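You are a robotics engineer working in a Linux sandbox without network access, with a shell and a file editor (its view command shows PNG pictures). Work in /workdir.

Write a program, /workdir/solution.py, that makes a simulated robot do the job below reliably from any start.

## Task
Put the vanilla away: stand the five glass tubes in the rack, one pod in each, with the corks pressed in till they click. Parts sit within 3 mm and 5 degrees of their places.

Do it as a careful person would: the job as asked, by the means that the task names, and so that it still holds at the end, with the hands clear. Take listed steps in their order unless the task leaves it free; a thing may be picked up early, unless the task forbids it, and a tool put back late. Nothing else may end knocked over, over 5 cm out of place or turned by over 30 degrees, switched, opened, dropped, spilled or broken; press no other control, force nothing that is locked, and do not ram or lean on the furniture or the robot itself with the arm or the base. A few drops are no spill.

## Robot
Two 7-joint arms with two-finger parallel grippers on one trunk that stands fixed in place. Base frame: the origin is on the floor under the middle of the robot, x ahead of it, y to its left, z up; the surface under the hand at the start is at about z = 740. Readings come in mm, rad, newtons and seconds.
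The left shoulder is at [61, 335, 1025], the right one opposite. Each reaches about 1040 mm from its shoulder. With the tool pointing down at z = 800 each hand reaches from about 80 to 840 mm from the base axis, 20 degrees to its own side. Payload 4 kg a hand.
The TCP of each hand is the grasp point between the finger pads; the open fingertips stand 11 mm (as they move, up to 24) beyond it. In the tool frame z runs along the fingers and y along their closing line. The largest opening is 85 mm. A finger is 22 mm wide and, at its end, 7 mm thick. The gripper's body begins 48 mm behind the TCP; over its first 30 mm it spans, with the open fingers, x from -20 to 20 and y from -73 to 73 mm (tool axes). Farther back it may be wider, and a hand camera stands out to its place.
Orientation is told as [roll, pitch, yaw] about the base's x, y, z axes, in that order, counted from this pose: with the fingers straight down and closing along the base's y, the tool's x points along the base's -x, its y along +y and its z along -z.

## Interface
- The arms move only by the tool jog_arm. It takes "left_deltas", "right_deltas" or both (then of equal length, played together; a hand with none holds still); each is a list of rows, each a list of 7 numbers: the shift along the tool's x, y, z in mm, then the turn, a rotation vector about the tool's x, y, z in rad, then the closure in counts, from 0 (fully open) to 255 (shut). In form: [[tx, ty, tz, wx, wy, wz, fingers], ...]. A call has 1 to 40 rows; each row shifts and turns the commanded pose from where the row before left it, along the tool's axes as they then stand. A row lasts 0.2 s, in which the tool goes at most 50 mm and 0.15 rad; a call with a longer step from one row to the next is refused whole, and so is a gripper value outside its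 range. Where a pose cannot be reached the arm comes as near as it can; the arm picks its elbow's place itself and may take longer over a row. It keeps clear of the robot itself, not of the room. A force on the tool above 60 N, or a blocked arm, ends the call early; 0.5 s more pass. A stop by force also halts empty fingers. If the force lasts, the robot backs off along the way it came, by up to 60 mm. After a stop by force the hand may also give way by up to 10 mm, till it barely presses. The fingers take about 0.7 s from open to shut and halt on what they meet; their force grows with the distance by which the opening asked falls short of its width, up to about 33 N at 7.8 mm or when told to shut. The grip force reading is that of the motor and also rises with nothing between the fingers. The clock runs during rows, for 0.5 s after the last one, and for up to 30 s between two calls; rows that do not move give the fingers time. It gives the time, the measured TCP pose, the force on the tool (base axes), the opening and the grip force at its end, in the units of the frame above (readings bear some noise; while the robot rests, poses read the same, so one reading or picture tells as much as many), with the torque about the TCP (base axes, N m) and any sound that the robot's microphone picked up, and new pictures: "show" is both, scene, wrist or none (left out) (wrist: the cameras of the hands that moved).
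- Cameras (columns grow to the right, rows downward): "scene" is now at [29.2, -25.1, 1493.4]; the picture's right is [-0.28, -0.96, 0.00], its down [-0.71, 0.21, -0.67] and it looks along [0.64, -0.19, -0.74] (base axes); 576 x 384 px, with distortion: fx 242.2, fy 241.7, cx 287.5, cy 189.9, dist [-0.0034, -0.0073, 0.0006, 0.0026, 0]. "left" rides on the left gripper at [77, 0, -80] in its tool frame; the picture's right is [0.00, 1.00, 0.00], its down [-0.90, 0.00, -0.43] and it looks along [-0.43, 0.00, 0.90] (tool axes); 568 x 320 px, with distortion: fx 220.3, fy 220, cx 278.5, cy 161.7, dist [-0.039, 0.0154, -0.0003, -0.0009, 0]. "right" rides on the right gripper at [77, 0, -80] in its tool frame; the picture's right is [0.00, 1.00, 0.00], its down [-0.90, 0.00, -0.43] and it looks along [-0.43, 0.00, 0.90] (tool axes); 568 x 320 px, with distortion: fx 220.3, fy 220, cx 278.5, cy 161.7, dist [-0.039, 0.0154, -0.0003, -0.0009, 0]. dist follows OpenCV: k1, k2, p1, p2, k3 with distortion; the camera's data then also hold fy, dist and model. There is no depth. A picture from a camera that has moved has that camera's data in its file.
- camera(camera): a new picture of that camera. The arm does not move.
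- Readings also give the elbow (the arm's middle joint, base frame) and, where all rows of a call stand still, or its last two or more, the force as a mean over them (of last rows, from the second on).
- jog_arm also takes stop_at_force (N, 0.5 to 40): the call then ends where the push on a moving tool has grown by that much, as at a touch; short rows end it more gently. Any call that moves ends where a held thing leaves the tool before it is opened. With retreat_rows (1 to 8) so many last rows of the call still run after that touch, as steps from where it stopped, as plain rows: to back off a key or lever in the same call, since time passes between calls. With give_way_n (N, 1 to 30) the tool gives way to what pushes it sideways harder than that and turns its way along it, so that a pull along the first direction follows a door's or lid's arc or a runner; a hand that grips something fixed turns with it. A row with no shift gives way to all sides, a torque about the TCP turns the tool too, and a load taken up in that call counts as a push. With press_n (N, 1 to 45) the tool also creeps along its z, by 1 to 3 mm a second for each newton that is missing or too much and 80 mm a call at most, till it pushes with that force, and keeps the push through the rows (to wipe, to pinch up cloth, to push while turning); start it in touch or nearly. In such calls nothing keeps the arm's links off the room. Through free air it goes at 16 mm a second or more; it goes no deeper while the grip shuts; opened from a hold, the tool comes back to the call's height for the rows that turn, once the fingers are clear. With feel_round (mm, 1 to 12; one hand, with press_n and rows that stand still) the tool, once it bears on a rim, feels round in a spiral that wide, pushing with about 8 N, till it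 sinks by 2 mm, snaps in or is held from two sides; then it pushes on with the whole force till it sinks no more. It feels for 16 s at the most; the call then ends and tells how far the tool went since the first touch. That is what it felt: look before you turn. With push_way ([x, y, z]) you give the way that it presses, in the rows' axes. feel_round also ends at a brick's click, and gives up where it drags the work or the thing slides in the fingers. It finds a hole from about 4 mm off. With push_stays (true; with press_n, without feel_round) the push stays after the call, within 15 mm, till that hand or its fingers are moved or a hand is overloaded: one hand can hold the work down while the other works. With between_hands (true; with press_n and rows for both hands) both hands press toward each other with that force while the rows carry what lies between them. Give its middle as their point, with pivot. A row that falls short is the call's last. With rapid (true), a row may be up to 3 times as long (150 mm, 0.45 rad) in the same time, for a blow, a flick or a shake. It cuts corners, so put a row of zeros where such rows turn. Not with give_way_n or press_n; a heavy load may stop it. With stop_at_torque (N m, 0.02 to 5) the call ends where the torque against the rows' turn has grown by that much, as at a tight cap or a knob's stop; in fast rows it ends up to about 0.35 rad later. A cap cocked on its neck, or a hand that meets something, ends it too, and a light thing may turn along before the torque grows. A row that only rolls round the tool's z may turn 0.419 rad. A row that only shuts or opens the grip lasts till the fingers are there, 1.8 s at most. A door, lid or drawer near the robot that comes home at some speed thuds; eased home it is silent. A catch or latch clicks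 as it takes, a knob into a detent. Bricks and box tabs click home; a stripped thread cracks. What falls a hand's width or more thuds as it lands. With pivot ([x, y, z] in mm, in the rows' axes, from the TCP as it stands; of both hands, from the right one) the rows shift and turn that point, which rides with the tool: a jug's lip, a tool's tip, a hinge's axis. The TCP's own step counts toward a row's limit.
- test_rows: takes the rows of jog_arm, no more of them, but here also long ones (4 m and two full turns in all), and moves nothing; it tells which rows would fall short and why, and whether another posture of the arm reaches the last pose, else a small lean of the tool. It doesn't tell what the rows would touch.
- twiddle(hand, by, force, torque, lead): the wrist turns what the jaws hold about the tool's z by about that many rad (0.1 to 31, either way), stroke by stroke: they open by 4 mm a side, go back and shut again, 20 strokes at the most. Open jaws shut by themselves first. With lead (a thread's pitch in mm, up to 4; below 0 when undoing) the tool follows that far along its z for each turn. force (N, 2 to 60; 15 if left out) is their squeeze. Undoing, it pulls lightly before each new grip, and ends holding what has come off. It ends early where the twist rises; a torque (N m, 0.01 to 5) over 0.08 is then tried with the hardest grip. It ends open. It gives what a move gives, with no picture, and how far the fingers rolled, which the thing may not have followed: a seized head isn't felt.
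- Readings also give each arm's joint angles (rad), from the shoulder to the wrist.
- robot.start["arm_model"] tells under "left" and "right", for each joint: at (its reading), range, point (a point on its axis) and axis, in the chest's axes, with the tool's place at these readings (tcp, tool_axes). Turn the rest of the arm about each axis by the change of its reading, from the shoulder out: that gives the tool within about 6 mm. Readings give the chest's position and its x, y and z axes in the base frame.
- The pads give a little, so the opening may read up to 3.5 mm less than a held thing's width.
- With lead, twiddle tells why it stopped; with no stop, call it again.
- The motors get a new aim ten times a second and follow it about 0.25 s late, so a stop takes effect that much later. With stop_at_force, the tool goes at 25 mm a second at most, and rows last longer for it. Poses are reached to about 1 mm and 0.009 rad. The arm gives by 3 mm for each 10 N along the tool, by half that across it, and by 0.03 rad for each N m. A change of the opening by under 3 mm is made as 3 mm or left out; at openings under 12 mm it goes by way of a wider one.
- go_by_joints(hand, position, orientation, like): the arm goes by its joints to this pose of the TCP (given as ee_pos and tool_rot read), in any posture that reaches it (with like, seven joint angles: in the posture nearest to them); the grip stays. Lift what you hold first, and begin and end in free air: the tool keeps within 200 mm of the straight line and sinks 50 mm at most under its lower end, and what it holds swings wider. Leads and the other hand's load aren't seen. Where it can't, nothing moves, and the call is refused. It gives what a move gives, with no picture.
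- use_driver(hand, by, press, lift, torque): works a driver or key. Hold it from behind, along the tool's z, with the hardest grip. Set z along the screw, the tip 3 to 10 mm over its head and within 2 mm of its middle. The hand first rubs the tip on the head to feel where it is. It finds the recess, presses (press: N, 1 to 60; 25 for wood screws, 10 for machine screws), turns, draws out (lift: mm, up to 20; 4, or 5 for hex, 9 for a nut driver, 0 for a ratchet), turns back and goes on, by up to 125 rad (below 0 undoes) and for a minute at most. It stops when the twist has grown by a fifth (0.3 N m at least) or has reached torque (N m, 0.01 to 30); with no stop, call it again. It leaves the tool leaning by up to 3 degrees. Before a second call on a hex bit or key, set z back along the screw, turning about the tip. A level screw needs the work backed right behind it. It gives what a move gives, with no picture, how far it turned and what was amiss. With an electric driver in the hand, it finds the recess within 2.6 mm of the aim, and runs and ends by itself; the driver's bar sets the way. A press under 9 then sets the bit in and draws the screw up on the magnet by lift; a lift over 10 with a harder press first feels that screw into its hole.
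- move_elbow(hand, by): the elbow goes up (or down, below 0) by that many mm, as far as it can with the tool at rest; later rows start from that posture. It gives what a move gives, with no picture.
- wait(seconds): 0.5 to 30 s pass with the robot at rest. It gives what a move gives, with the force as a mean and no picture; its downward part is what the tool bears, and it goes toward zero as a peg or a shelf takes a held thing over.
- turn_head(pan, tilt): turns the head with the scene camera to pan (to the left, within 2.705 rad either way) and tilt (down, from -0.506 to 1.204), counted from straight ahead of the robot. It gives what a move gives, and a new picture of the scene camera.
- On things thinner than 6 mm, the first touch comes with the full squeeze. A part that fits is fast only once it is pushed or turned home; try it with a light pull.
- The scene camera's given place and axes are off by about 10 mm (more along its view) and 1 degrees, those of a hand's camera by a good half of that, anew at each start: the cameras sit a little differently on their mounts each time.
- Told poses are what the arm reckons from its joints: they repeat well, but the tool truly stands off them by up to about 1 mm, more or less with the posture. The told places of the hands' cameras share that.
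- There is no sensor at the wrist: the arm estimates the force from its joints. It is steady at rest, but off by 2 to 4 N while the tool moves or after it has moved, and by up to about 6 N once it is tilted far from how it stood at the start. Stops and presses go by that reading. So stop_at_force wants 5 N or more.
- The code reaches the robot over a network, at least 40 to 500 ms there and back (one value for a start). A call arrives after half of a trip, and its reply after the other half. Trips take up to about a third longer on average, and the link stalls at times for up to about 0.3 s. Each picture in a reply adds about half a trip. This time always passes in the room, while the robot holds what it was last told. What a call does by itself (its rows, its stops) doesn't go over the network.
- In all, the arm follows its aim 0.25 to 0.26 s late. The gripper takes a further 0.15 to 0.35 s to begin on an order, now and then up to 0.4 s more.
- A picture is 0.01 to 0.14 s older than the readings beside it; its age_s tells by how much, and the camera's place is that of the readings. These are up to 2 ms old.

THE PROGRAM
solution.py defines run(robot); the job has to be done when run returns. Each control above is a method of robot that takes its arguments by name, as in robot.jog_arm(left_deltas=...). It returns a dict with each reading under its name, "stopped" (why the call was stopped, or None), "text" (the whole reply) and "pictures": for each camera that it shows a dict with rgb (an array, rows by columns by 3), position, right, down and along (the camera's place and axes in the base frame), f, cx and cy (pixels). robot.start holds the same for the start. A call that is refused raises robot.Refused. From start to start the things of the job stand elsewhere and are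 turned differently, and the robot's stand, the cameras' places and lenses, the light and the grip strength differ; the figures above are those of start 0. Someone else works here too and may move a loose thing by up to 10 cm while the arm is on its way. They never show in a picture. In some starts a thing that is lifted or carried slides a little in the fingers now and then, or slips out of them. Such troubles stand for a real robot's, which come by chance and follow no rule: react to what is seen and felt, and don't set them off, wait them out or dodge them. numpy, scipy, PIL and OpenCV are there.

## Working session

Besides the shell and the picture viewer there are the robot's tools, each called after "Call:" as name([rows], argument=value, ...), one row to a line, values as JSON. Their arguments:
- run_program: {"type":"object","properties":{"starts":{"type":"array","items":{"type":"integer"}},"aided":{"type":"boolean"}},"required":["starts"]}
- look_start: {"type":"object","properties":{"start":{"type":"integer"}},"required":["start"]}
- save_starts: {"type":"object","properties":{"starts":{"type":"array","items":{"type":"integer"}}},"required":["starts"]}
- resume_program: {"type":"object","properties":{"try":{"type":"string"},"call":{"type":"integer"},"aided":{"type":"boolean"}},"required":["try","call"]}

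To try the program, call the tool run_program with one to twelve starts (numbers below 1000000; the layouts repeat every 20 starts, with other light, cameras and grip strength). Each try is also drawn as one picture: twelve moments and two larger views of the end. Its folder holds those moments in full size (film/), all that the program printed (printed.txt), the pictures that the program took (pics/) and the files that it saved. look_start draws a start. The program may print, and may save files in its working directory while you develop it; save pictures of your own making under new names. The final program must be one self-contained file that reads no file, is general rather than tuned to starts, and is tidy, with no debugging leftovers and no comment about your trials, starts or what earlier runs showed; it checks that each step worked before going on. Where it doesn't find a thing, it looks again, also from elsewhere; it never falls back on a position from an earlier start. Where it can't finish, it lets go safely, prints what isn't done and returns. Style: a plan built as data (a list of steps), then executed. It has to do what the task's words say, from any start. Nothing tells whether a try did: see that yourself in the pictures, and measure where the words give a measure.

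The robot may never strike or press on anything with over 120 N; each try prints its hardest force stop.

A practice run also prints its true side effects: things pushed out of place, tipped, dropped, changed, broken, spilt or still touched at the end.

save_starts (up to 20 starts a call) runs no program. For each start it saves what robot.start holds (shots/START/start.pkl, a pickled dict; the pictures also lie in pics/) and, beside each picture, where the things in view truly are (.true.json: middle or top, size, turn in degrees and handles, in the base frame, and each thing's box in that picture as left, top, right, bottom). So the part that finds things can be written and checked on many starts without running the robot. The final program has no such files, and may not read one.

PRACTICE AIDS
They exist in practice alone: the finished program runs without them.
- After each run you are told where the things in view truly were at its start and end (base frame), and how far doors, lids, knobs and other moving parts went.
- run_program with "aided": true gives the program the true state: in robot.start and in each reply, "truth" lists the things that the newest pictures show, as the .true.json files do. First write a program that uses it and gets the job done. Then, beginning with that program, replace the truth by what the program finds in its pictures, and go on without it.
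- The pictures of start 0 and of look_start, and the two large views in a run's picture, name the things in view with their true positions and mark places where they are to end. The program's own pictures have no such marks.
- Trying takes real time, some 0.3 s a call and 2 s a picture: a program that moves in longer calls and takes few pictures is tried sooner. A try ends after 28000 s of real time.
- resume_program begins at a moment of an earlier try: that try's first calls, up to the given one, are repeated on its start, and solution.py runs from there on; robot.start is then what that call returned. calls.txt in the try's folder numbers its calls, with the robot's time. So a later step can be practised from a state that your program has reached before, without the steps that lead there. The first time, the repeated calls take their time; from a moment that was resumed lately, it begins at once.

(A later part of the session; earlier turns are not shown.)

```bash
cd /workdir && cat src/c_arm.py src/g_grasp.py; python3 -c "import mujoco; print(mujoco.__version__)"; ls
```

```text
# ---------------------------------------------------------------- the arms

TOOL_AT_REST = np.diag([-1.0, 1.0, -1.0])
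MIRROR = {"left": np.eye(3), "right": np.diag([1.0, -1.0, 1.0])}
OUTWARD = {"left": 1, "right": -1}
SHOULDER = np.array([60.0, 330.0, 1025.0])
UPPER_ARM, FOREARM, HAND = 421.0, 314.0, 310.0
REACH = (275.0, 722.0)
JOINT_LIMITS = np.array([2.9, 2.1, 2.9, 2.45, 2.7, 1.92, 2.8])
FULL_OPENING, FINGERTIP, PINCH = 85.0, 23.5, 14.0
TOUCH, PUSH = 7.0, 9.0
SWING_HEIGHT = 1110.0


def arm_frames(side, q):
    """TCP, tool axes, elbow and wrist for these joint angles."""
    y = np.array([0.0, 1.0, 0.0])
    R = spin(-q[0] * UP) @ spin(q[1] * y) @ spin(q[2] * UP)
    elbow = SHOULDER + UPPER_ARM * R[:, 2]
    R = R @ spin(q[3] * y)
    wrist = elbow + FOREARM * R[:, 2]
    R = R @ spin(q[4] * UP) @ spin(q[5] * y) @ spin((q[6] + math.pi) * UP)
    M = MIRROR[side]
    return M @ (wrist + HAND * R[:, 2]), M @ R @ M, M @ elbow, M @ wrist


def posture(side, p, R):
    """Comfortable joint angles for a pose, with the elbow up and out; None if there are none."""
    def twist(a, b, about):
        return math.atan2(np.cross(a, b) @ about, a @ b)

    M = MIRROR[side]
    p, R = M @ p, M @ R @ M
    z = R[:, 2]
    wrist = p - z * HAND
    span, line = dist(wrist, SHOULDER), unit(wrist - SHOULDER)
    if not REACH[0] - 1 <= span <= REACH[1] + 1:
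        return None
    along = (UPPER_ARM ** 2 - FOREARM ** 2 + span ** 2) / (2 * span)
    up = unit(UP - line * line[2]) * math.sqrt(UPPER_ARM ** 2 - along ** 2)
    for swivel in (30, 45, 15, 60):
        elbow = SHOULDER + line * along + turn(line, -swivel) @ up
        upper, fore = unit(elbow - SHOULDER), unit(wrist - elbow)
        hinge2, hinge4 = unit(np.cross(UP, upper)), unit(np.cross(upper, fore))
        options = []
        for bend in (1, -1):
            hinge6 = bend * unit(np.cross(fore, z))
            q = np.array([-math.atan2(upper[1], upper[0]), math.acos(upper[2]), twist(hinge2, hinge4, upper),
                          math.acos(upper @ fore), twist(hinge4, hinge6, fore),
                          bend * math.radians(angle(fore, z)), twist(hinge6, -R[:, 1], z)])
            if np.all(np.abs(q) < JOINT_LIMITS):
                options.append(q)
        if options:
            return min(options, key=lambda q: 2 * q[4] ** 2 + q[6] ** 2)
    return None


def within_reach(side, p, R):
    """The place p, moved level toward or away from the shoulder as far as the arm's reach asks."""
    offset = p - R[:, 2] * HAND - MIRROR[side] @ SHOULDER
    level = np.linalg.norm(offset[:2])
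    limits = np.sqrt(np.maximum(np.square(REACH) - offset[2] ** 2, 0))
    return p + at_height(offset, 0) * (np.clip(level, *limits) / level - 1)


def aloft(side, p, R):
    """The pose, raised to where the hand can swing freely."""
    return within_reach(side, at_height(p, SWING_HEIGHT), R), R


def shift_joints(side, q, p):
    """Joint angles like q that put the TCP at p; only shoulder and elbow change."""
    q = q.copy()
    for _ in range(15):
        here = arm_frames(side, q)[0]
        if dist(here, p) < 1:
            break
        J = np.column_stack([arm_frames(side, q + 1e-3 * step)[0] - here for step in np.eye(7)[:4]]) * 1e3
        q[:4] += np.clip(np.linalg.solve(J.T @ J + 2000 * np.eye(4), J.T @ (p - here)), -0.2, 0.2)
    return q


def straight(start, end, step):
    """Poses along a straight move, without the first."""
    (p0, R0), (p1, R1) = start, end
    w = spin_of(R0.T @ R1)
    n = max(1, math.ceil(max(dist(p0, p1) / step, np.linalg.norm(w) / 0.13)))
    return [(p0 + (p1 - p0) * i / n, R0 @ spin(w * i / n)) for i in range(1, n + 1)]


def evenly(side, corners):
    """Rows of even length through a list of poses, without the first, bent where the arm's reach asks for it."""
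    fine = [pose for leg in zip(corners, corners[1:]) for pose in straight(*leg, 25.0)]
    corners = corners[:1] + [(within_reach(side, p, R), R) for p, R in fine]
    legs = list(zip(corners, corners[1:]))
    cost = np.cumsum([0] + [max(dist(a[0], b[0]) / 45, np.linalg.norm(spin_of(a[1].T @ b[1])) / 0.13, 1e-6)
                            for a, b in legs])
    poses = []
    for s in np.linspace(0, cost[-1], math.ceil(cost[-1]) + 1)[1:]:
        i = min(int(np.searchsorted(cost, s)), len(legs)) - 1
        ((p0, R0), (p1, R1)), t = legs[i], (s - cost[i]) / (cost[i + 1] - cost[i])
        poses.append((p0 + (p1 - p0) * t, R0 @ spin(spin_of(R0.T @ R1) * t)))
    return poses


@lru_cache(maxsize=None)
def hand_cloud(opening):
    """Points on the surface of a hand with its camera, in the tool frame."""
    def block(x, y, z, pitch=11.0):
        grids = [np.linspace(a, b, 1 + math.ceil(abs(b - a) / pitch)) for a, b in (x, y, z)]
        points = np.stack(np.meshgrid(*grids), -1).reshape(-1, 3)
        return points[((points == points.min(0)) | (points == points.max(0))).any(1)]

    w = opening / 2
    link = np.linspace([0, w + 31, -25], [0, 62 + w / 6, -72], 6)
    finger = np.vstack([block((-11, 11), (w, w + 7), (12, FINGERTIP)), block((-11, 11), (w, w + 11), (-15, 12)),
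                        block((-14, 14), (w, w + 31), (-35, -20), 14), link + [8, 0, 0], link - [8, 0, 0]])
    wrist = [heading(a) * (38 if z > -140 else 46) + UP * z for a in range(0, 360, 24) for z in range(-310, -90, 21)]
    return np.vstack([finger, finger * [1, -1, 1], block((-20, 20), (-42, 42), (-100, -48), 16), wrist,
                      block((62, 100), (-18, 18), (-122, -86), 14), block((45, 87), (-48, 48), (-178, -148), 16),
                      block((-57, -35), (-20, 20), (-127, -86), 14)])


def clearances(poses, cloud, obstacles):
    """For each pose, the least gap between a cloud of points that rides with it and the obstacles."""
    points = np.array([p + cloud @ R.T for p, R in poses]).reshape(-1, len(cloud), 3)
    return np.min([np.full(len(poses), math.inf)] + [thing.gap(points).min(-1) for thing in obstacles], 0)


def clearance(poses, cloud, obstacles):
    return clearances(poses, cloud, obstacles).min(initial=math.inf)


class Arm:
    """One arm. It keeps track of the commanded pose, which the rows of jog_arm build on."""

    def __init__(self, robot, side):
        self.robot, self.side, self.reply = robot, side, robot.start
        self.aim, self.opening = self.pose(), FULL_OPENING
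        self.held, self.mount, self.heard = None, np.zeros(6), ""

    def read(self, name):
        return np.array(self.reply[f"{self.side}_{name}"], float)

    def pose(self):
        return self.read("ee_pos"), Rotation.from_euler("xyz", self.read("tool_rot")).as_matrix() @ TOOL_AT_REST

    def is_at(self, p, R, mm, degrees):
        return dist(self.pose()[0], p) < mm and apart(self.pose()[1], R) < degrees

    def cloud(self, opening=None):
        if self.held is None:
            return hand_cloud(round(self.opening if opening is None else opening))
        return np.vstack([hand_cloud(round(2 * RADIUS[self.held.kind])), self.held.cloud()])

    def limbs(self):
        p, R = self.pose()
        wrist = p - R[:, 2] * HAND
        spread = R[:, 1] * max(28.0, float(self.read("width")) / 2)
        limbs = [Limb(self.read("elbow"), wrist, 52), Limb(wrist, p - R[:, 2] * 110, 48),
                 Limb(p + R @ [-35, 0, -105], p + R @ [78, 0, -105], 30),
                 Limb(p + R @ [65, -28, -163], p + R @ [65, 28, -163], 28),
                 Limb(p - R[:, 2] * 60 + spread, p - R[:, 2] * 60 - spread, 40),
                 Limb(p - R[:, 2] * 60, p + R[:, 2] * 5, 24)]
        return limbs + ([self.held.from_tool(p, R)] if self.held else [])

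    def take_reply(self, reply, aim=None):
        """Note where a move to `aim`, or one that found its own way, has left the arm. Tells if it ended at a touch."""
        self.reply, stopped = reply, reply["stopped"] or ""
        self.heard += str(reply.get("heard") or "")
        touched = aim is not None and "row's line" in stopped
        if touched:
            way = unit(aim[0] - self.aim[0])
            self.aim = self.aim[0] + way * (way @ (self.pose()[0] - self.aim[0])), aim[1]
        else:
            self.aim = aim if aim is not None and not stopped and self.is_at(*aim, 3, 1.5) else self.pose()
        if self.held and self.read("width") < RADIUS[self.held.kind] / 2:
            kind, self.held = self.held.kind, None
            raise Lost(f"the {kind} slipped out of the {self.side} hand")
        if stopped and aim is not None and not touched:
            raise Lost(stopped)
        return touched

    def jog(self, steps, **options):
        closure = round(255 * (1 - self.opening / FULL_OPENING))
        return self.robot.jog_arm(**{f"{self.side}_deltas": [[*step, closure] for step in steps]}, **options)

    def follow(self, poses, rows=40, **options):
        """Go through the poses, so many a call, till the arm falls short, winds up or meets a touch it looks for."""
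        while poses:
            poses = straight(self.aim, poses[0], 48.0) + poses[1:]
            chunk, poses = poses[:rows], poses[rows:]
            steps = [np.r_[R0.T @ (p1 - p0), spin_of(R0.T @ R1)].tolist()
                     for (p0, R0), (p1, R1) in zip([self.aim, *chunk], chunk)]
            touched = self.take_reply(self.jog(steps, **options), chunk[-1])
            if touched or not self.is_at(*chunk[-1], 12, 5) or self.is_wound_up():
                break

    def by_joints(self, p, R, q):
        """Take the posture q at this pose, or a little higher if the robot finds no way there."""
        with warnings.catch_warnings():
            warnings.simplefilter("ignore")  # a level tool has no unique roll and yaw
            angles = Rotation.from_matrix(R @ TOOL_AT_REST).as_euler("xyz").tolist()
        for place in (p + UP * z for z in (0, 7, 14, 21, 28)):
            with suppress(self.robot.Refused):
                reply = self.robot.go_by_joints(hand=self.side, position=place.tolist(), orientation=angles,
                                                like=q.tolist())
                self.take_reply(reply, (place, R))
                break

    def shift(self, offset):
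        self.follow(straight(self.aim, (self.aim[0] + offset, self.aim[1]), 30.0))

    def steer(self, p, R):
        """Go to a pose nearby, and make up for what the arm misses it by."""
        for _ in range(4):
            self.follow(straight(self.aim, (p, R), 20.0) + [(p, R)])
            if self.is_at(p, R, 0.8, 0.6) or not self.is_at(p, R, 12, 5):
                break
            self.aim = self.pose()
        if not self.is_at(p, R, 2.5, 2):
            raise Setback(f"the {self.side} arm does not reach its pose")

    def feel_down(self, drop, step=8.0):
        """Go down till a touch, by `drop` at the most. Tells how much of that was left."""
        bottom = self.pose()[0][2] - drop
        self.follow(straight(self.aim, (self.aim[0] - UP * drop, self.aim[1]), step), stop_at_force=TOUCH)
        return self.pose()[0][2] - bottom

    def push_down(self, rows, **options):
        """Push down lightly for so many rows. Tells how far the hand sank."""
        p, R = self.pose()
        self.take_reply(self.jog([[0] * 6] * rows, press_n=PUSH, push_way=(R.T @ -UP).tolist(), **options))
        return p[2] - self.pose()[0][2]

    def grip(self, opening):
        self.opening = opening
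        self.follow([self.aim])
        return float(self.read("width"))

    def look(self):
        self.follow([self.aim])
        picture = self.robot.camera(camera=self.side)["pictures"][self.side]
        return View(picture, self.side, self.pose(), float(self.read("width")), self.mount)

    def stages(self, p, R, q):
        """Stages (place, axes, joint angles) by which the joints turn evenly to q while the TCP goes straight to p."""
        p0, q0 = self.aim[0], self.read("joint angles")
        shares = np.linspace(0, 1, 1 + math.ceil(np.abs(q - q0).max() / 0.6))[1:-1]
        stages = [shift_joints(self.side, q0 + (q - q0) * t, p0 + (p - p0) * t) for t in shares]
        return [(*arm_frames(self.side, stage)[:2], stage) for stage in stages] + [(p, R, q)]

    def is_wound_up(self):
        """Whether the elbow is low, or the forearm so twisted that more of it would bring the elbow down."""
        joints = self.read("joint angles")
        return joints[1] > 1.5 or abs(joints[4]) > 2.2

    def is_awkward(self, p, R, droop):
        """Whether the arm has missed this pose, or holds it with the elbow far from a comfortable place."""
        joints, q = self.read("joint angles"), posture(self.side, p, R)
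        return not (self.is_at(p, R, 12, 5) and 0 < joints[1] < q[1] + droop and abs(joints[2] - q[2]) < 2 * droop)

    def sweep(self, p, R, height):
        """A way to the pose that rises to `height`, crosses while the wrist's joints turn evenly, and sinks."""
        (p0, R0), side = self.aim, self.side
        start = (within_reach(side, at_height(p0, max(p0[2], height)), R0), R0)
        end = (within_reach(side, at_height(p, max(p[2], height)), R), R)
        q0, q1 = shift_joints(side, self.read("joint angles"), start[0]), posture(side, *end)
        if q1 is None:
            return None
        corners = [start]
        if apart(R0, R) > 40 or np.abs(q1 - q0)[4:].max() > 1.5:
            w0, w1 = (spin_of(arm_frames(side, q)[1].T @ axes) for q, axes in ((q0, R0), (q1, R)))
            for t in np.linspace(0, 1, 9)[1:-1]:
                place = start[0] + (end[0] - start[0]) * t
                axes = arm_frames(side, shift_joints(side, q0 + (q1 - q0) * t, place))[1]
                corners.append((place, axes @ spin(w0 + (w1 - w0) * t)))
        rise = evenly(side, [self.aim, start]) if dist(p0, start[0]) > 1 else []
        sink = evenly(side, [end, (p, R)]) if dist(p, end[0]) > 1 else []
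        return rise, evenly(side, [*corners, end]), sink


# ---------------------------------------------------------------- ways to take and to place a part

GRAB = {"tube": 25.0, "pod": 25.5, "cork": 6.0}
OPENING = {"tube": 35.0, "pod": 22.0, "cork": 39.0}
GRIP_WIDTH = {"tube": (21.0, 27.0), "pod": (3.5, 11.0), "cork": (23.5, 29.0)}
# By how much the fingers may stay short of a full grip, where they would touch what the part lies on.
SHALLOWS = {"tube": (0, 3, 5.5, 8), "pod": (0, 3, *np.arange(5.5, 10.1, 0.5)), "cork": (0, 3, 5.5, 8)}
ENTRY = {"tube": RACK_TOP, "pod": MOUTH, "cork": MOUTH}
HOVER, FINGER_HALF_WIDTH = 22.0, 11.0
# From which side the hand comes to the rack: degrees off its normal, toward the arm's own side.
SWINGS = (45, 55, 35, 65, 20, 75, 0, 90, -20)
# With less bend than this (rad) the wrist is near its singularity and strays from straight lines.
WRIST_BEND = 0.3


@dataclass(eq=False)
class Grasp:
    """A pose to close the fingers in, and the part as they will then hold it, in the tool frame."""
    side: str
    p: np.ndarray
    R: np.ndarray
    held: Part

    def hover(self, height=70):
        return within_reach(self.side, self.p + UP * height, self.R), self.R

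    def way_out(self, obstacles):
        """The room that hand and part keep as they rise; a stretched arm has to draw in for that."""
        cloud = np.vstack([hand_cloud(round(2 * RADIUS[self.held.kind])), self.held.cloud()])
        return clearance([self.hover(height) for height in range(70, 251, 30)], cloud, obstacles)

    def is_like(self, other, mm, degrees):
        return self.side == other.side and dist(self.p, other.p) < mm and apart(self.R, other.R) < degrees


def pinched(part):
    """A part in the tool frame as the closing pads leave it: centred between them and parallel to them."""
    s = GRAB[part.kind]
    tangent = unit(part.along(s + 1) - part.along(s - 1))
    part = part.pivoted(s, spin(np.cross(tangent, unit(tangent * [1, 0, 1]))))
    return part.shifted([0, -part.along(s)[1], 0, 0, 0, 0])


def upright_tilt(held):
    """The hand's tilt at which the held part stands upright."""
    return math.degrees(math.atan2(held.axis[0], -held.axis[2]))


def styles(part):
    """The hand's (flip, tilt, bank about the part's axis) for which the pads close across the part."""
    if part.kind != "cork":
        return product((0, 180) if part.kind == "pod" else (0,), (0, -12, 8), (0, 8, -8, 15, -15, 25, -25))
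    if part.lying:
        return product((0, 180), (0, -15, 15, -30, 30, 45), (0, 15, -15))
    return product((0,), (12, 25) if part.axis[2] > 0 else (45, -30), range(-180, 180, 30))


def grasps(part, obstacles, like=None):
    """The grasps of a part that are within reach and touch nothing else, the best first."""
    near = [thing for thing in obstacles if thing is not part and thing.gap(part.centre) < 220]
    shut, rated = hand_cloud(round(RADIUS[part.kind])), []
    cloud = np.vstack([hand_cloud(round(OPENING[part.kind])), shut[shut[:, 2] > 0]])
    for flip, tilt, bank in styles(part):
        R = turn(part.axis, bank) @ tool_axes(part.az + flip, tilt)
        taken = replace(part, axis=-part.axis) if part.kind == "pod" and flip else part
        for shallow in SHALLOWS[part.kind]:
            p = taken.along(GRAB[part.kind]) - R[:, 2] * PINCH + UP * shallow
            room = clearance([(p + UP * z, R) for z in (0, 15, 35, 70)], cloud, near)
            if room > 0.4:
                break
        for side in SIDES:
            grasp = Grasp(side, p, R, pinched(taken.to_tool(p, R)))
            postures = [posture(side, *pose) for pose in ((p, R), (p + UP * 30, R), grasp.hover())]
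            if room > 0.4 and all(q is not None for q in postures) and grasp.way_out(near) > min(room, 4):
                cost = 1.2 * shallow - min(room, 5) + 0.04 * angle(R[:, 2], -UP) + 0.01 * abs(azimuth(R[:, 0]))
                cost += 2 * (abs(postures[0][5]) < WRIST_BEND) - 0.01 * OUTWARD[side] * p[1]
                cost += 0.03 * abs(upright_tilt(grasp.held)) * (part.kind == "cork")
                if like:
                    cost += 0.03 * apart(like.R, R) + 2 * (side != like.side)
                rated.append((cost, grasp))
    return [grasp for _, grasp in sorted(rated, key=lambda entry: entry[0])]


def depth(held):
    """How far the held part's foot has to go in beyond its entry; a pod goes as far as the fingers let it."""
    if held.kind == "pod":
        return (UP * PINCH - held.foot) @ held.axis - FINGER_HALF_WIDTH
    return ENTRY[held.kind] - PLACED_HEIGHT[held.kind] + HALF_LENGTH[held.kind] - (held.kind == "cork")


def handy(side, poses, cloud, obstacles, margin, bend=0.0):
    """Whether the arm reaches all these poses, and keeps the margin there."""
    postures = (posture(side, *pose) for pose in poses)
    return all(q is not None and abs(q[5]) >= bend for q in postures) and clearance(poses, cloud, obstacles) > margin


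def placing(side, held, scene, hole, swings=SWINGS, like=None):
    """The first handy pose that holds the part upright just over its entry, or None. Axes near `like` come first."""
    tilt, cloud = upright_tilt(held), hand_cloud(round(OPENING[held.kind]))
    if not -70 < tilt < 105:
        return None
    ways = [tool_axes(scene.rack.normal - OUTWARD[side] * swing + 180 * (tilt < -20), tilt) for swing in swings]
    ways = [spin(np.cross(R @ held.axis, UP)) @ R for R in ways]
    familiar = [(0, R) for R in ways if like is not None and apart(R, like) < 9]
    for bend, R in familiar + list(product((WRIST_BEND, 0), ways)):
        p = scene.rack.hole(hole, ENTRY[held.kind] + HOVER) - R @ held.foot
        column = [(p - UP * z, R) for z in (-15, HOVER, HOVER + depth(held) - 7)]
        if handy(side, column, cloud, scene.obstacles(but=hole), 3, bend):
            return p, R
    return None


def resting_place(arm, scene):
    """A pose that sets the held part down on a free spot: a cork as near upright as may be, the others flat."""
    held, cloud = arm.held, np.vstack([hand_cloud(60), arm.held.cloud()])
    tilt = np.clip(upright_tilt(held), -30, 45) if held.kind == "cork" else upright_tilt(held) - 90
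    spots = [at_height(spot, TABLE) for spot in product(range(420, 760, 25), range(-450, 451, 25))]
    for spot in sorted(spots, key=lambda spot: dist(spot[:2], (540, OUTWARD[arm.side] * 130))):
        if scene.fixtures["table"].gap(spot - UP * 50) > -49 or scene.fixtures["tray"].gap(spot) < 40:
            continue
        for az in (0, -45, 45, -90, 90):
            R = tool_axes(az + 180 * (tilt < -20), tilt)
            p = at_height(spot - R @ held.centre, scene.level(spot) - (cloud @ R.T)[:, 2].min())
            raised = [(p + UP * z, R) for z in (26, 60)]
            if posture(arm.side, p, R) is not None and handy(arm.side, raised, cloud, scene.obstacles(), 25):
                return p, R
    raise Setback(f"no free spot for the {held.kind}")
3.10.0
build.sh
dev
out
pics
runs
shots
solution.py
src
src_012
src_022
src_023
src_027
src_032
src_v1
start0
tools
```

```bash
cd /workdir; ls dev tools; cat dev/spy.py
```

```text
dev:
inject.py
jam.py
solution_aided_old.py
spy.py
spy_plain.py
x_aided_old.py

tools:
aided1.py
base.py
core.py
corksum.py
corktest.py
dry.py
ed.py
fake.py
geo.py
k1.py
k2.py
kin.py
lib.py
m1.py
m2.py
m3.py
mkresume.py
picsheet.py
sheet.py
stats.py
summ.py
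surveys.py
vv.py


# ================= development only: logs against the truth, saves pictures
import pickle, time, traceback
KIND = {'glass tube': 'tube', 'whole vanilla pod': 'pod', 'cork stopper': 'cork', 'tube rack': 'rack'}
np.set_printoptions(suppress=True, precision=1, linewidth=200)
class Spy:
    def __init__(s, robot):
        s.r, s.start, s.Refused = robot, robot.start, robot.Refused; s.n = 0; s.last = dict(robot.start); s.tags = []; s.truth = None; s.job = None
        s.f = open('log.txt', 'w'); s.step = ''
    def log(s, *a):
        print(*a, file=s.f, flush=True)
    def __getattr__(s, name):
        def call(**kw):
            try: rep = getattr(s.r, name)(**kw)
            except s.Refused as e: s.log('REFUSED', name, e, kw if name == 'go_by_joints' else ''); s.n += 1; raise
            s.n += 1
            s.last.update({k: v for k, v in rep.items() if k != 'pictures'})
            side = kw.get('hand') or kw.get('camera') or ('left' if 'left_deltas' in kw else 'right')
            tag = s.tags[-1] if s.tags else ''
            if name == 'camera':
                pic = dict(rep['pictures'][side]); pic['png'] = cv2.imencode('.png', pic.pop('rgb'))[1]; s.truth = rep.get('truth')
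                J = s.job; flat = lambda t: None if t is None else dict(vars(t))
                state = dict(mount=J.arms[side].mount, fixtures={k: flat(v) for k, v in J.scene.fixtures.items()}, loose=[flat(p) for p in J.scene.loose], placed=set(J.scene.placed), held={h: flat(a.held) for h, a in J.arms.items()}, step=s.step)
                pickle.dump(dict(pic=pic, cam=side, tag=tag, truth=s.truth, state=state, readings={k: v for k, v in s.last.items() if k not in ('text', 'truth', 'arm_model')}), open(f'v{s.n:04d}_{tag}_{side}.pkl', 'wb'))
                s.log(f'  {s.n} PIC {tag} {side}')
            else:
                s.log(' ', s.n, rep['time_s'], name[:3], side[0], tag, len(kw.get(side + '_deltas', [])), rep[side + '_ee_pos'], 'w', rep[side + '_width'], 'F', rep[side + '_wrist_force'], np.round(rep[side + '_joint angles'], 2).tolist(), (rep['stopped'] or '')[:60], ('HEARD ' + str(rep['heard'])) if rep.get('heard') else '')
                if rep.get('heard') and rep['heard'] != 'snap': print('   heard', rep['heard'], 'at call', s.n, s.step, tag)
            return rep
        return call
    def err(s, thing):
        T = [t for t in s.truth or [] if KIND.get(t['name']) == thing.kind]
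        if not T: return ''
        t = min(T, key=lambda t: dist(t['centre'], thing.centre)); c = np.array(t['centre']); c[2] = np.mean(t['foot_top_z'])
        if thing.kind == 'rack': return f"err {(thing.centre - c)[:2]} {thing.normal - t['yaw'] - 90:.1f}"
        a = math.radians(t['tilt']); ax = heading(t['yaw'] + 90) * math.sin(a) + UP * math.cos(a); e = angle(ax, thing.axis)
        if thing.kind == 'pod' and e > 90: ax, e = -ax, 180 - e
        return f"err {thing.centre - c} {e:.1f}deg foot {thing.centre - c - (thing.axis - ax) * HALF_LENGTH[thing.kind]} (tilt {t['tilt']})"
SPY = None
def tagged(cls, name, tag=None, after=None):
    f = getattr(cls, name)
    def g(self, *a, **k):
        if tag: SPY.tags.append(tag)
        try: r = f(self, *a, **k)
        finally:
            if tag: SPY.tags.pop()
        if after: after(self, r, *a)
        return r
    setattr(cls, name, g)
for _n in ('survey', 'calibrate', 'witness', 'is_in_place', 'take', 'close_on', 'line_up', 'insert', 'set_down', 'press', 'park', 'ease'): tagged(Job, _n, _n.replace('_', ''))
tagged(Scene, 'take_stock', after=lambda sc, r, *a: [SPY.log('STOCK', P.kind, P.centre, round(getattr(P, 'normal', None) or 0, 1)) for P in [*sc.fixtures.values(), *sc.loose]])
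tagged(Scene, 'follow_rack', after=lambda sc, r, *a: SPY.log('RACK', SPY.err(sc.rack)))
tagged(Scene, 'in_hand', after=lambda sc, r, held, pose, *a: SPY.log('HELD', held.kind, 'kept' if r is held else 'ADOPTED', 'prior', SPY.err(held.from_tool(*pose))))
tagged(Arm, 'feel_down', after=lambda arm, r, drop, *a: SPY.log('FEEL', SPY.tags[-1], arm.held.kind if arm.held else '', f'drop {drop:.1f} left {r:.1f}'))
tagged(Arm, 'push_down', after=lambda arm, r, rows: SPY.log('PUSH', arm.held.kind, rows, f'sank {r:.1f}'))
_bf, _cal, _dk, _attempt, _run = best_fit, calibrate, darkness, attempt, run
def best_fit(*a, **k):
    r = _bf(*a, **k); import sys; fr = sys._getframe(1); who = fr.f_code.co_name
    if who == 'identify': who = fr.f_back.f_code.co_name
    SPY.log('FIT', who, r[0].kind, f'{r[1]:.2f}', r[0].centre, '' if isinstance(r[0], Fixture) else f'tilt {angle(r[0].axis, UP):.0f}', SPY.err(r[0]) if who != 'find_parts' else '')
    return r
def calibrate(*a):
    r = _cal(*a); SPY.log('CAL', r[0].round(2).tolist(), f'{r[2]:.2f}', SPY.err(r[1]), len(a[0])); return r
def darkness(*a):
    r = _dk(*a); SPY.log('DARK', f'{r:.2f}', SPY.err(Part.resting('pod', a[1]))); return r
def attempt(robot, job, step):
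    SPY.job = job; SPY.step = step.name; SPY.log('STEP', step.name, 'cpu %.0f' % time.process_time())
    act = step.action
    def action(*a):
        try: return act(*a)
        except Exception as e:
            SPY.log('TROUBLE', type(e).__name__, e); print('   [call %d]' % SPY.n, end=' '); raise
    return _attempt(robot, job, replace(step, action=action))
def run(robot):
    global SPY
    SPY = Spy(robot)
    try: _run(SPY)
    except Exception: traceback.print_exc(); SPY.log(traceback.format_exc())
    print('calls', SPY.n, 'time', SPY.last['time_s'], 'cpu %.0f' % time.process_time())
# ---- fault injection (development only)
_rng = None; _fired = set()
def once(key):
    if key in _fired: return False
    _fired.add(key); SPY.log('INJECT', key); return True
_hi = Hindered.__init__
def _hinit(self, *a): SPY.log('HINDERED', *a); _hi(self, *a)
Hindered.__init__ = _hinit
TRIES, MOST_FAILURES = 5, 1
_put = Job.put
def put(self, kind, hole):
    global _rng
    _rng = _rng or np.random.default_rng(int(abs(SPY.start['left_ee_pos'][0]) * 10))
    if (kind, hole) in (('tube', 2),) and once(('survey posture', hole)):
        R = tool_axes(0, 25); self.travel(self.arms['left'], np.array([450, 510, 1085.]) - R @ CAMERA_PLACE, R, 85); self.ease(self.arms['left'], *self.arms['left'].aim)
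        self.scene.loose.sort(key=lambda p: -p.centre[1])
    return _put(self, kind, hole)
Job.put = put
_sw = Job.sweep
def sweep(self, arm, p, R, opening):
    if arm.held and SPY.tags[-1] == 'lineup' and SPY.step in ('put a pod in tube 2', 'set a cork in tube 4') and once(('drop', SPY.step)):
        rise, cross, sink = self.way(arm, p, R, opening); rows = rise + cross
        arm.follow(rows[:int(_rng.uniform(0.15, 0.95) * len(rows))], 4)
        print('   drop at', arm.aim[0].round())
        arm.robot.jog_arm(**{arm.side + '_deltas': [[0] * 6 + [170 if arm.held.kind == 'pod' else 120]]}); arm.follow([arm.aim])
    return _sw(self, arm, p, R, opening)
Job.sweep = sweep
```

```bash
cd /workdir && cat src/d_view.py src/f_scene.py
```

```text
# ---------------------------------------------------------------- pictures and edges

OPPONENT = np.array([[1, 1, 1], [4, -4, 0], [0, 4, -4]], np.float32) / 3
CAMERA_PLACE = np.array([77.0, 0.0, -80.3])
CAMERA_AXES = np.array([[0, 1, 0], [-0.9025, 0, -0.4307], [-0.4307, 0, 0.9025]]).T


def faint(brightness):
    """The slope in grey levels per pixel at which an edge counts half."""
    return 1.2 + 0.02 * brightness


def edginess(colour):
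    """Each pixel's edge direction as a vector at twice the angle, of length 0 (flat) to 1 (clear edge)."""
    gx, gy = (cv2.Sobel(colour, cv2.CV_32F, *order, scale=1 / 8) for order in ((1, 0), (0, 1)))
    xx, xy, yy = (cv2.GaussianBlur(np.einsum("ijk,ijk->ij", a, b), (0, 0), 0.6)
                  for a, b in ((gx, gx), (gx, gy), (gy, gy)))
    slope = np.sqrt(xx + yy) + 1e-3
    crest = np.maximum(slope - cv2.GaussianBlur(slope, (0, 0), 2.0), 0)
    strength = crest / (crest + 0.25 * faint(colour[..., 0]) + 0.05 * slope)
    return np.dstack([xx - yy, 2 * xy]) * (strength / slope ** 2)[..., None]


def doubled(normals):
    return np.stack([normals[..., 0] ** 2 - normals[..., 1] ** 2, 2 * normals[..., 0] * normals[..., 1]], -1)


def lookup(image, pixels):
    """The image's values at any array of pixels."""
    flat = pixels.reshape(-1, 2).astype(np.float32)
    rows = np.resize(flat, (len(flat) // 256 + 1, 256, 2))
    values = cv2.remap(image, rows, None, cv2.INTER_LINEAR)
    return values.reshape(-1, *image.shape[2:])[:len(flat)].reshape(*pixels.shape[:-1], *image.shape[2:])


class View:
    """A hand camera's picture, freed of distortion, with the tool's pose and opening at the time."""

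    def __init__(self, picture, side, pose, opening, mount):
        self.K = np.array([[picture["f"], 0, picture["cx"]], [0, picture["fy"], picture["cy"]], [0, 0, 1]])
        self.size = picture["rgb"].shape[1::-1]
        maps = cv2.initUndistortRectifyMap(self.K, np.array(picture["dist"]), None, self.K, self.size, cv2.CV_32FC1)
        self.rgb = cv2.remap(picture["rgb"], *maps, cv2.INTER_CUBIC).astype(np.float32)
        self.colour = cv2.GaussianBlur(self.rgb @ OPPONENT.T, (0, 0), 0.7)
        self.sharp = edginess(self.colour)
        self.soft = cv2.GaussianBlur(self.sharp, (0, 0), 1.0)
        self.side, self.pose, self.opening = side, pose, opening
        self.remount(mount)

    def remount(self, mount):
        """Set the camera off its nominal place by a shift (mm) and a turn (degrees) in its own axes."""
        p, R = self.pose
        self.eye = p + R @ (CAMERA_PLACE + CAMERA_AXES @ mount[:3])
        self.axes = R @ CAMERA_AXES @ spin(np.radians(mount[3:]))
        self.__dict__.pop("free", None)

    def project(self, points):
        local = (points - self.eye) @ (self.axes @ self.K.T)
        return local[..., :2] / np.maximum(local[..., 2:], 1.0)

    def trace(self, edges):
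        """Pixels and unit normals of edge points."""
        pixels = self.project(edges[..., 0, :])
        way = unit(self.project(edges[..., 0, :] + 0.1 * edges[..., 1, :]) - pixels)
        return pixels, way[..., ::-1] * [1, -1]

    @cached_property
    def free(self):
        """1 where the picture shows the room, 0 at its border and on the hand's own fingers."""
        mask = np.zeros(self.size[::-1], np.float32)
        mask[4:-4, 4:-4] = 1
        (p, R), w = self.pose, self.opening / 2
        tip = FINGERTIP + 1 - 12 * (self.opening / FULL_OPENING) ** 3
        pad = list(product((-12, 12), (w, w + 8), (tip, tip - 40)))
        knuckle = list(product((-15, 15), (w + 3, w + 18), (tip - 22, tip - 60)))
        link = list(product((-15, 15), (w + 3, w + 33), (tip - 46,))) + list(product((-19, 19), (8, 75), (-70,)))
        for corners, sign in product((pad, knuckle, link), (1, -1)):
            pixels = self.project(p + np.multiply(corners, [1, sign, 1]) @ R.T)
            cv2.fillConvexPoly(mask, cv2.convexHull(np.round(pixels).astype(np.int32)), 0)
        return mask

    @cached_property
    def tint(self):
        """The colours as logarithms against the table's, which is the brightest large patch of a warm colour."""
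        logs = np.log(np.maximum(self.rgb, 0) + 6)
        warm = logs[(logs[..., 0] - logs[..., 2] > 0.25) & (self.free > 0)]
        logs -= np.median(warm[warm.sum(1) >= np.median(warm.sum(1))], 0) if len(warm) else logs.mean((0, 1))
        for c in (1, 0):  # where bright wood has run out of range in green or red, the next colour stands in
            clipped = (self.rgb[..., c] > 245) & (self.rgb[..., 2] < 215)
            logs[clipped, c] = logs[clipped, c:c + 2].max(1)
        return logs

    def sees(self, points, solids=()):
        """Which points lie in the picture with neither the fingers nor the solids in front of them."""
        seen = lookup(self.free, self.project(points)) > 0.5
        steps = np.r_[0.002, 0.005, np.linspace(0.1, 0.97, 40) ** 2]
        rays = points[seen, None] + (self.eye - points[seen])[:, None] * steps[:, None]
        for solid in solids:
            clear = solid.gap(rays).min(-1) > -0.2
            seen[seen], rays = clear, rays[clear]
        return seen

    def support(self, edges):
        """How well the picture bears out each edge point, from -1 to 1."""
        pixels, normals = self.trace(edges)
        return (lookup(self.sharp, pixels) * doubled(normals)).sum(-1)

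    def nearest_edges(self, pixels, normals, reach):
        """For each point, the offset along its normal to the likeliest edge, and a weight for it."""
        offsets = np.arange(-math.ceil(2 * reach) - 1, math.ceil(2 * reach) + 1.1, 0.5)
        line = pixels[:, None] + offsets[:, None] * normals[:, None]
        aside = normals[:, None, ::-1] * [1, -1]
        profile = sum(lookup(self.colour, line + s * aside) for s in (-1.5, 0, 1.5)) / 3
        slope = np.linalg.norm(np.gradient(profile, 0.5, axis=1), axis=-1)
        before, here, after = slope[:, :-2], slope[:, 1:-1], slope[:, 2:]
        peak = (here > before) & (here >= after)
        place = offsets[1:-1] + 0.25 * (after - before) / np.maximum(2 * here - before - after, 1e-6) * peak
        weight = peak * here ** 2 / (here ** 2 + (2 * faint(profile[:, 1:-1, 0])) ** 2)
        weight *= np.exp(-0.5 * (place / reach) ** 2)
        best = np.arange(len(pixels)), weight.argmax(1)
        return place[best], weight[best]


def align(views, edges_for, spread, reaches=(2, 2, 1.2, 1.2, 0.8, 0.8)):
    """The parameters for which the edges, one array for each view, lie best on the pictures' edges.

    They start at zero and are held near it according to `spread`.
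    """
    def traced(x):
        return [view.trace(edges) for view, edges in zip(views, edges_for(x))]

    x, stiffness = np.zeros(len(spread)), np.diag(1 / np.square(spread, dtype=float))
    for reach in reaches:
        nudged = [np.vstack([pixels for pixels, _ in traced(x + 0.01 * step)]) for step in np.eye(len(x))]
        now = traced(x)
        pixels, normals = (np.vstack(part) for part in zip(*now))
        offset, weight = np.hstack([view.nearest_edges(*trace, reach) for view, trace in zip(views, now)])
        J = np.column_stack([((moved - pixels) * normals).sum(1) / 0.01 for moved in nudged])
        base = weight
        for _ in range(4):
            step = np.linalg.solve(J.T * weight @ J + stiffness, J.T * weight @ offset - stiffness @ x)
            weight = base / (1 + ((J @ step - offset) / (0.6 * reach)) ** 2)
        x = x + step
    edges_for(x)
    return x


# ---------------------------------------------------------------- what is where

FLAT_SPREAD = [3, 3, 0.01, 0.01, 0.01, 2]
TRAYS = ("board", "tray")
# How a part rests, as (tilt from upright, height of its middle over the surface).
RESTS = {"tube": ((90, 16.5), (90, 12.0)),
         "pod": ((90, 14.5), (90, 2.5), (85, 8.0), (95, 8.0), (80, 14.0), (100, 14.0), (75, 20.0), (105, 20.0)),
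         "cork": ((0, 13.5), (180, 13.5), (90, 13.3), (67, 13.1))}
ASKEW_RESTS = ((20, 6.5), (35, 7.0))  # a cork on the mouth of a tube
PLACED_HEIGHT = {"tube": 98.0, "pod": 89.0, "cork": 180.5}
# The least mean support for a thing to count as seen.
SEEN = {"rack": 0.2, "table": 0.1, "tray": 0.15, "board": 0.15, "card": 0.2, "tube": 0.25, "pod": 0.25, "cork": 0.14,
        "held": 0.28, "placed tube": 0.18, "placed cork": 0.25, "mount": 0.3}


class Scene:
    """The fixtures, the parts that lie about, and the (kind, hole) of those that are in place."""

    def __init__(self):
        self.fixtures, self.loose, self.placed, self.doubts = {}, [], set(), []

    @property
    def rack(self):
        return self.fixtures["rack"]

    def goal(self, kind, hole):
        return Part.resting(kind, self.rack.hole(hole, PLACED_HEIGHT[kind]), self.rack.normal)

    def standing(self, but=None):
        """The tubes and corks in the rack, except those at one hole."""
        return [self.goal(kind, hole) for kind, hole in sorted(self.placed) if kind != "pod" and hole != but]

    def obstacles(self, but=None):
        return [*self.fixtures.values(), *self.loose, *self.standing(but)]

    def level(self, place):
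        """The height of the surface under a place."""
        trays = [self.fixtures[kind] for kind in TRAYS if kind in self.fixtures]
        return BOARD if any(tray.gap(at_height(place, TABLE + 5)) < 4 for tray in trays) else TABLE

    def open_table(self, rim, kinds, margin):
        """Which cells of the map lie on the table within its rim, and off these fixtures by the margin."""
        allowed = self.fixtures["table"].gap(map_cells(TABLE - 50)) < -rim
        for kind in kinds:
            allowed &= self.fixtures[kind].gap(map_cells(TABLE + 5)) > margin
        return allowed

    def guesses(self, views, kind):
        """The likeliest places of a fixture."""
        allowed, heights = 1.0, (-10, 0, 10) if kind == "rack" else (0,)
        turns = {"rack": range(-50, 51, 2), "table": range(-8, 9), "card": range(-25, 26)}.get(kind, range(-30, 31, 2))
        if kind == "card":
            allowed = (map_cells(TABLE) - self.rack.centre)[..., 0] > 100
        elif kind in TRAYS:
            allowed = self.open_table(45, ("rack", *TRAYS[:TRAYS.index(kind)]), 85)
            allowed = allowed * likeness(kind, top_map(views, BOARD)[1])
        shapes = [Fixture(kind, UP * (TABLE + z), normal) for normal in turns for z in heights]
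        return [replace(guess, centre=at_height(guess.centre, TABLE))
                for _, guess in proposals(views, shapes, 3, 30, allowed)]

    def find_fixture(self, views, kind):
        rivals = self.guesses(views, kind) + ([self.fixtures[kind]] if kind in self.fixtures else [])
        found, support = best_fit(rivals, views, self.standing(), grid((X, 3, 1.5), (Y, 3, 1.5)), FLAT_SPREAD)
        if support < SEEN[kind]:
            raise Setback(f"the {kind} was not found")
        self.fixtures[kind] = found

    def find_parts(self, views, kind, count):
        """The `count` likeliest loose parts of a kind, the surest first."""
        table, allowed = self.fixtures["table"], self.open_table(8 if kind == "cork" else 30, ("rack", "card"), 3)
        if kind == "cork":
            shapes = [Part.resting(kind, UP * (level + 13.5), 0, tilt) for level in (TABLE, BOARD) for tilt in (0, 180)]
            shapes += [Part.resting(kind, UP * (TABLE + 16), az, 80) for az in range(0, 360, 20)]
        else:
            shapes = [Part.resting(kind, UP * (TABLE + z), az, 90) for az in range(0, 360, 4) for z in (25, 9)]
        if kind == "pod":  # shadows along the fixtures' edges look much like pods
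            edges = np.vstack([self.fixtures[name].edges(UP)[:, 0, :2] for name in ("rack", *TRAYS)])
            allowed &= np.isinf(KDTree(edges).query(map_cells(TABLE)[..., :2], distance_upper_bound=11)[0])
        found = []
        spacing = 24 if kind == "cork" else 35
        for match, rough in proposals(views, shapes, count + 5 + len(self.doubts), spacing, allowed):
            near = [view for view in views if view.sees(rough.centre[None], [self.rack])[0]]
            near = sorted(near, key=lambda view: -steepness(view.eye, rough.centre))[:3]
            part, support = self.identify(rough, near, 8, math.inf)
            doubts = sum(dist(place[:2], part.centre[:2]) < 15 for place in self.doubts)
            doubts += table.gap(at_height(rough.centre, TABLE - 50)) > -25  # the table's edge can mimic an outline
            found.append((match * support / (1 + doubts), part))
        parts = []
        for score, part in sorted(found, key=lambda entry: -entry[0]):
            if score > 0 and all(dist(part.centre, other.centre) > 1.5 * RADIUS[kind] + 5 for other in parts):
                parts.append(part)
        return parts[:count]

    def take_stock(self, views, in_hand):
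        for kind in ("rack", "table", *TRAYS, "card"):
            self.find_fixture(views, kind)
        self.loose = [part for part in self.loose if part.askew]
        known = in_hand + [kind for kind, _ in self.placed] + [part.kind for part in self.loose]
        for kind in RESTS:
            count = 5 - known.count(kind)
            self.loose += self.find_parts(views, kind, count) if count else []

    def identify(self, rough, views, reach, bias):
        """How a part rests within `reach` of its rough place, and its mean support.

        A cork that rests otherwise than thought has to fit better by `bias`, and a slanting pod by a little.
        """
        kind, way = rough.kind, heading(rough.az)
        level, solids = self.level(rough.centre), [self.rack, *self.standing()]
        if kind == "cork":
            level, rests = (TABLE + MOUTH, ASKEW_RESTS) if rough.askew else (level, RESTS[kind])
            ways = [(az, *rest) for rest in rests for az in (range(0, 360, 20) if rest[0] % 180 else (0,))]
            offsets, spread = grid((X, reach, 1.5), (Y, reach, 1.5)), [3, 3, 1, 0.1, 0.1, 8]
        else:
            ways = [(rough.az + az + flip, *rest) for rest in RESTS[kind] for az in (-2.5, 0, 2.5) for flip in (0, 180)]
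            offsets, spread = grid((way, 2 * reach, 2), (np.cross(UP, way), reach, 1.5)), [3, 3, 2, 0.5, 0.5, 3]

        def favour(rival):
            if kind == "pod":
                return -5.0 * (abs(rival.axis[2]) > 0.05)
            return -bias if kind == "cork" and angle(rival.axis, rough.axis) > 30 else 0.0

        rivals = [Part.resting(kind, at_height(rough.centre, level + height), az, tilt) for az, tilt, height in ways]
        rivals = [rival for rival in rivals if favour(rival) > -math.inf]
        found, support = best_fit(rivals, views, solids, offsets, spread, favour=favour)
        return found, support * (kind != "pod" or is_dark(found, views))

    def doubt(self, part, trouble):
        """Think less of what is seen at this part's place from now on. Gives the exception to raise."""
        self.doubts.append(part.centre)
        return Lost(f"the {part.kind} {trouble}")

    def look_again(self, part, views):
        """A loose part as close views show it; the last of them has to bear it out, and the rack's place too."""
        self.check_rack(views[-1])
        found, support = self.identify(part, views, 9, 5 / len(views))
        if support < SEEN[part.kind]:
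            self.loose.remove(part)
            raise self.doubt(part, "is not where it was seen")
        self.loose[self.loose.index(part)] = found
        self.check(found, views[-1])
        return found

    def check(self, part, view):
        """Make sure that a loose part still lies where it was found."""
        offsets = grid((X, 1.5, 0.75), (Y, 1.5, 0.75))
        if best_fit([part], [view], [self.rack], offsets, [1, 1, 0.3, 0.1, 0.1, 0.5])[1] < 0.75 * SEEN[part.kind]:
            raise self.doubt(part, "has been moved")

    def check_rack(self, view):
        """Make sure that the rack still stands where it was found, if the view shows enough of it."""
        if len(supports(self.rack, sightings(self.rack, [view], self.standing()))) >= 40:
            offsets = grid((X, 3, 1), (Y, 3, 1))
            if best_fit([self.rack], [view], self.standing(), offsets, FLAT_SPREAD)[1] < SEEN["rack"]:
                raise Lost("the rack has been moved")

    def follow_rack(self, views, solids):
        """Keep up with the rack where it has been nudged."""
        offsets = grid((X, 4, 1), (Y, 4, 1))
        found, support = best_fit([self.rack], views, [*solids, *self.standing()], offsets, FLAT_SPREAD)
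        if support < SEEN["rack"]:
            raise Lost("the rack is not where it was seen")
        self.fixtures["rack"] = self.rack.toward(found, 1.0 if dist(found.centre, self.rack.centre) > 3 else 0.5)

    def in_hand(self, held, pose, views, pivot):
        """How a held tube or pod sits in the fingers, where it may have slid or turned."""
        part, R = held.from_tool(*pose), pose[1]
        rivals = [part.pivoted(pivot, turn(R[:, 1], a)) for a in (-8, -4, 0, 4, 8)]
        offsets = grid((R[:, 0], 9, 1), (R[:, 2], 7, 1))
        spread = [3, 0.5, 3, 0.3, 3, 2 if held.kind == "pod" else 0.3]
        found, support = best_fit(rivals, views, [self.rack], offsets, spread, np.kron(np.eye(2), R.T))
        slid = np.linalg.norm((found.foot - part.foot) * [1, 1, held.kind != "pod"])
        return found.to_tool(*pose) if support > SEEN["held"] and slid > 3 else held

    def shows(self, view, kind, hole):
        """Whether a view from nearby shows a part in its place."""
        goal = self.goal(kind, hole)
        if kind == "pod":
            return darkness(view, goal.centre) > 0.28
        if kind == "cork" and any(part.askew for part in self.loose):
            return False
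        offsets = grid((X, 2, 1), (Y, 2, 1))
        return best_fit([goal], [view], [self.rack], offsets, [2, 2, 2, 1, 1, 0.1])[1] > SEEN[f"placed {kind}"]
```

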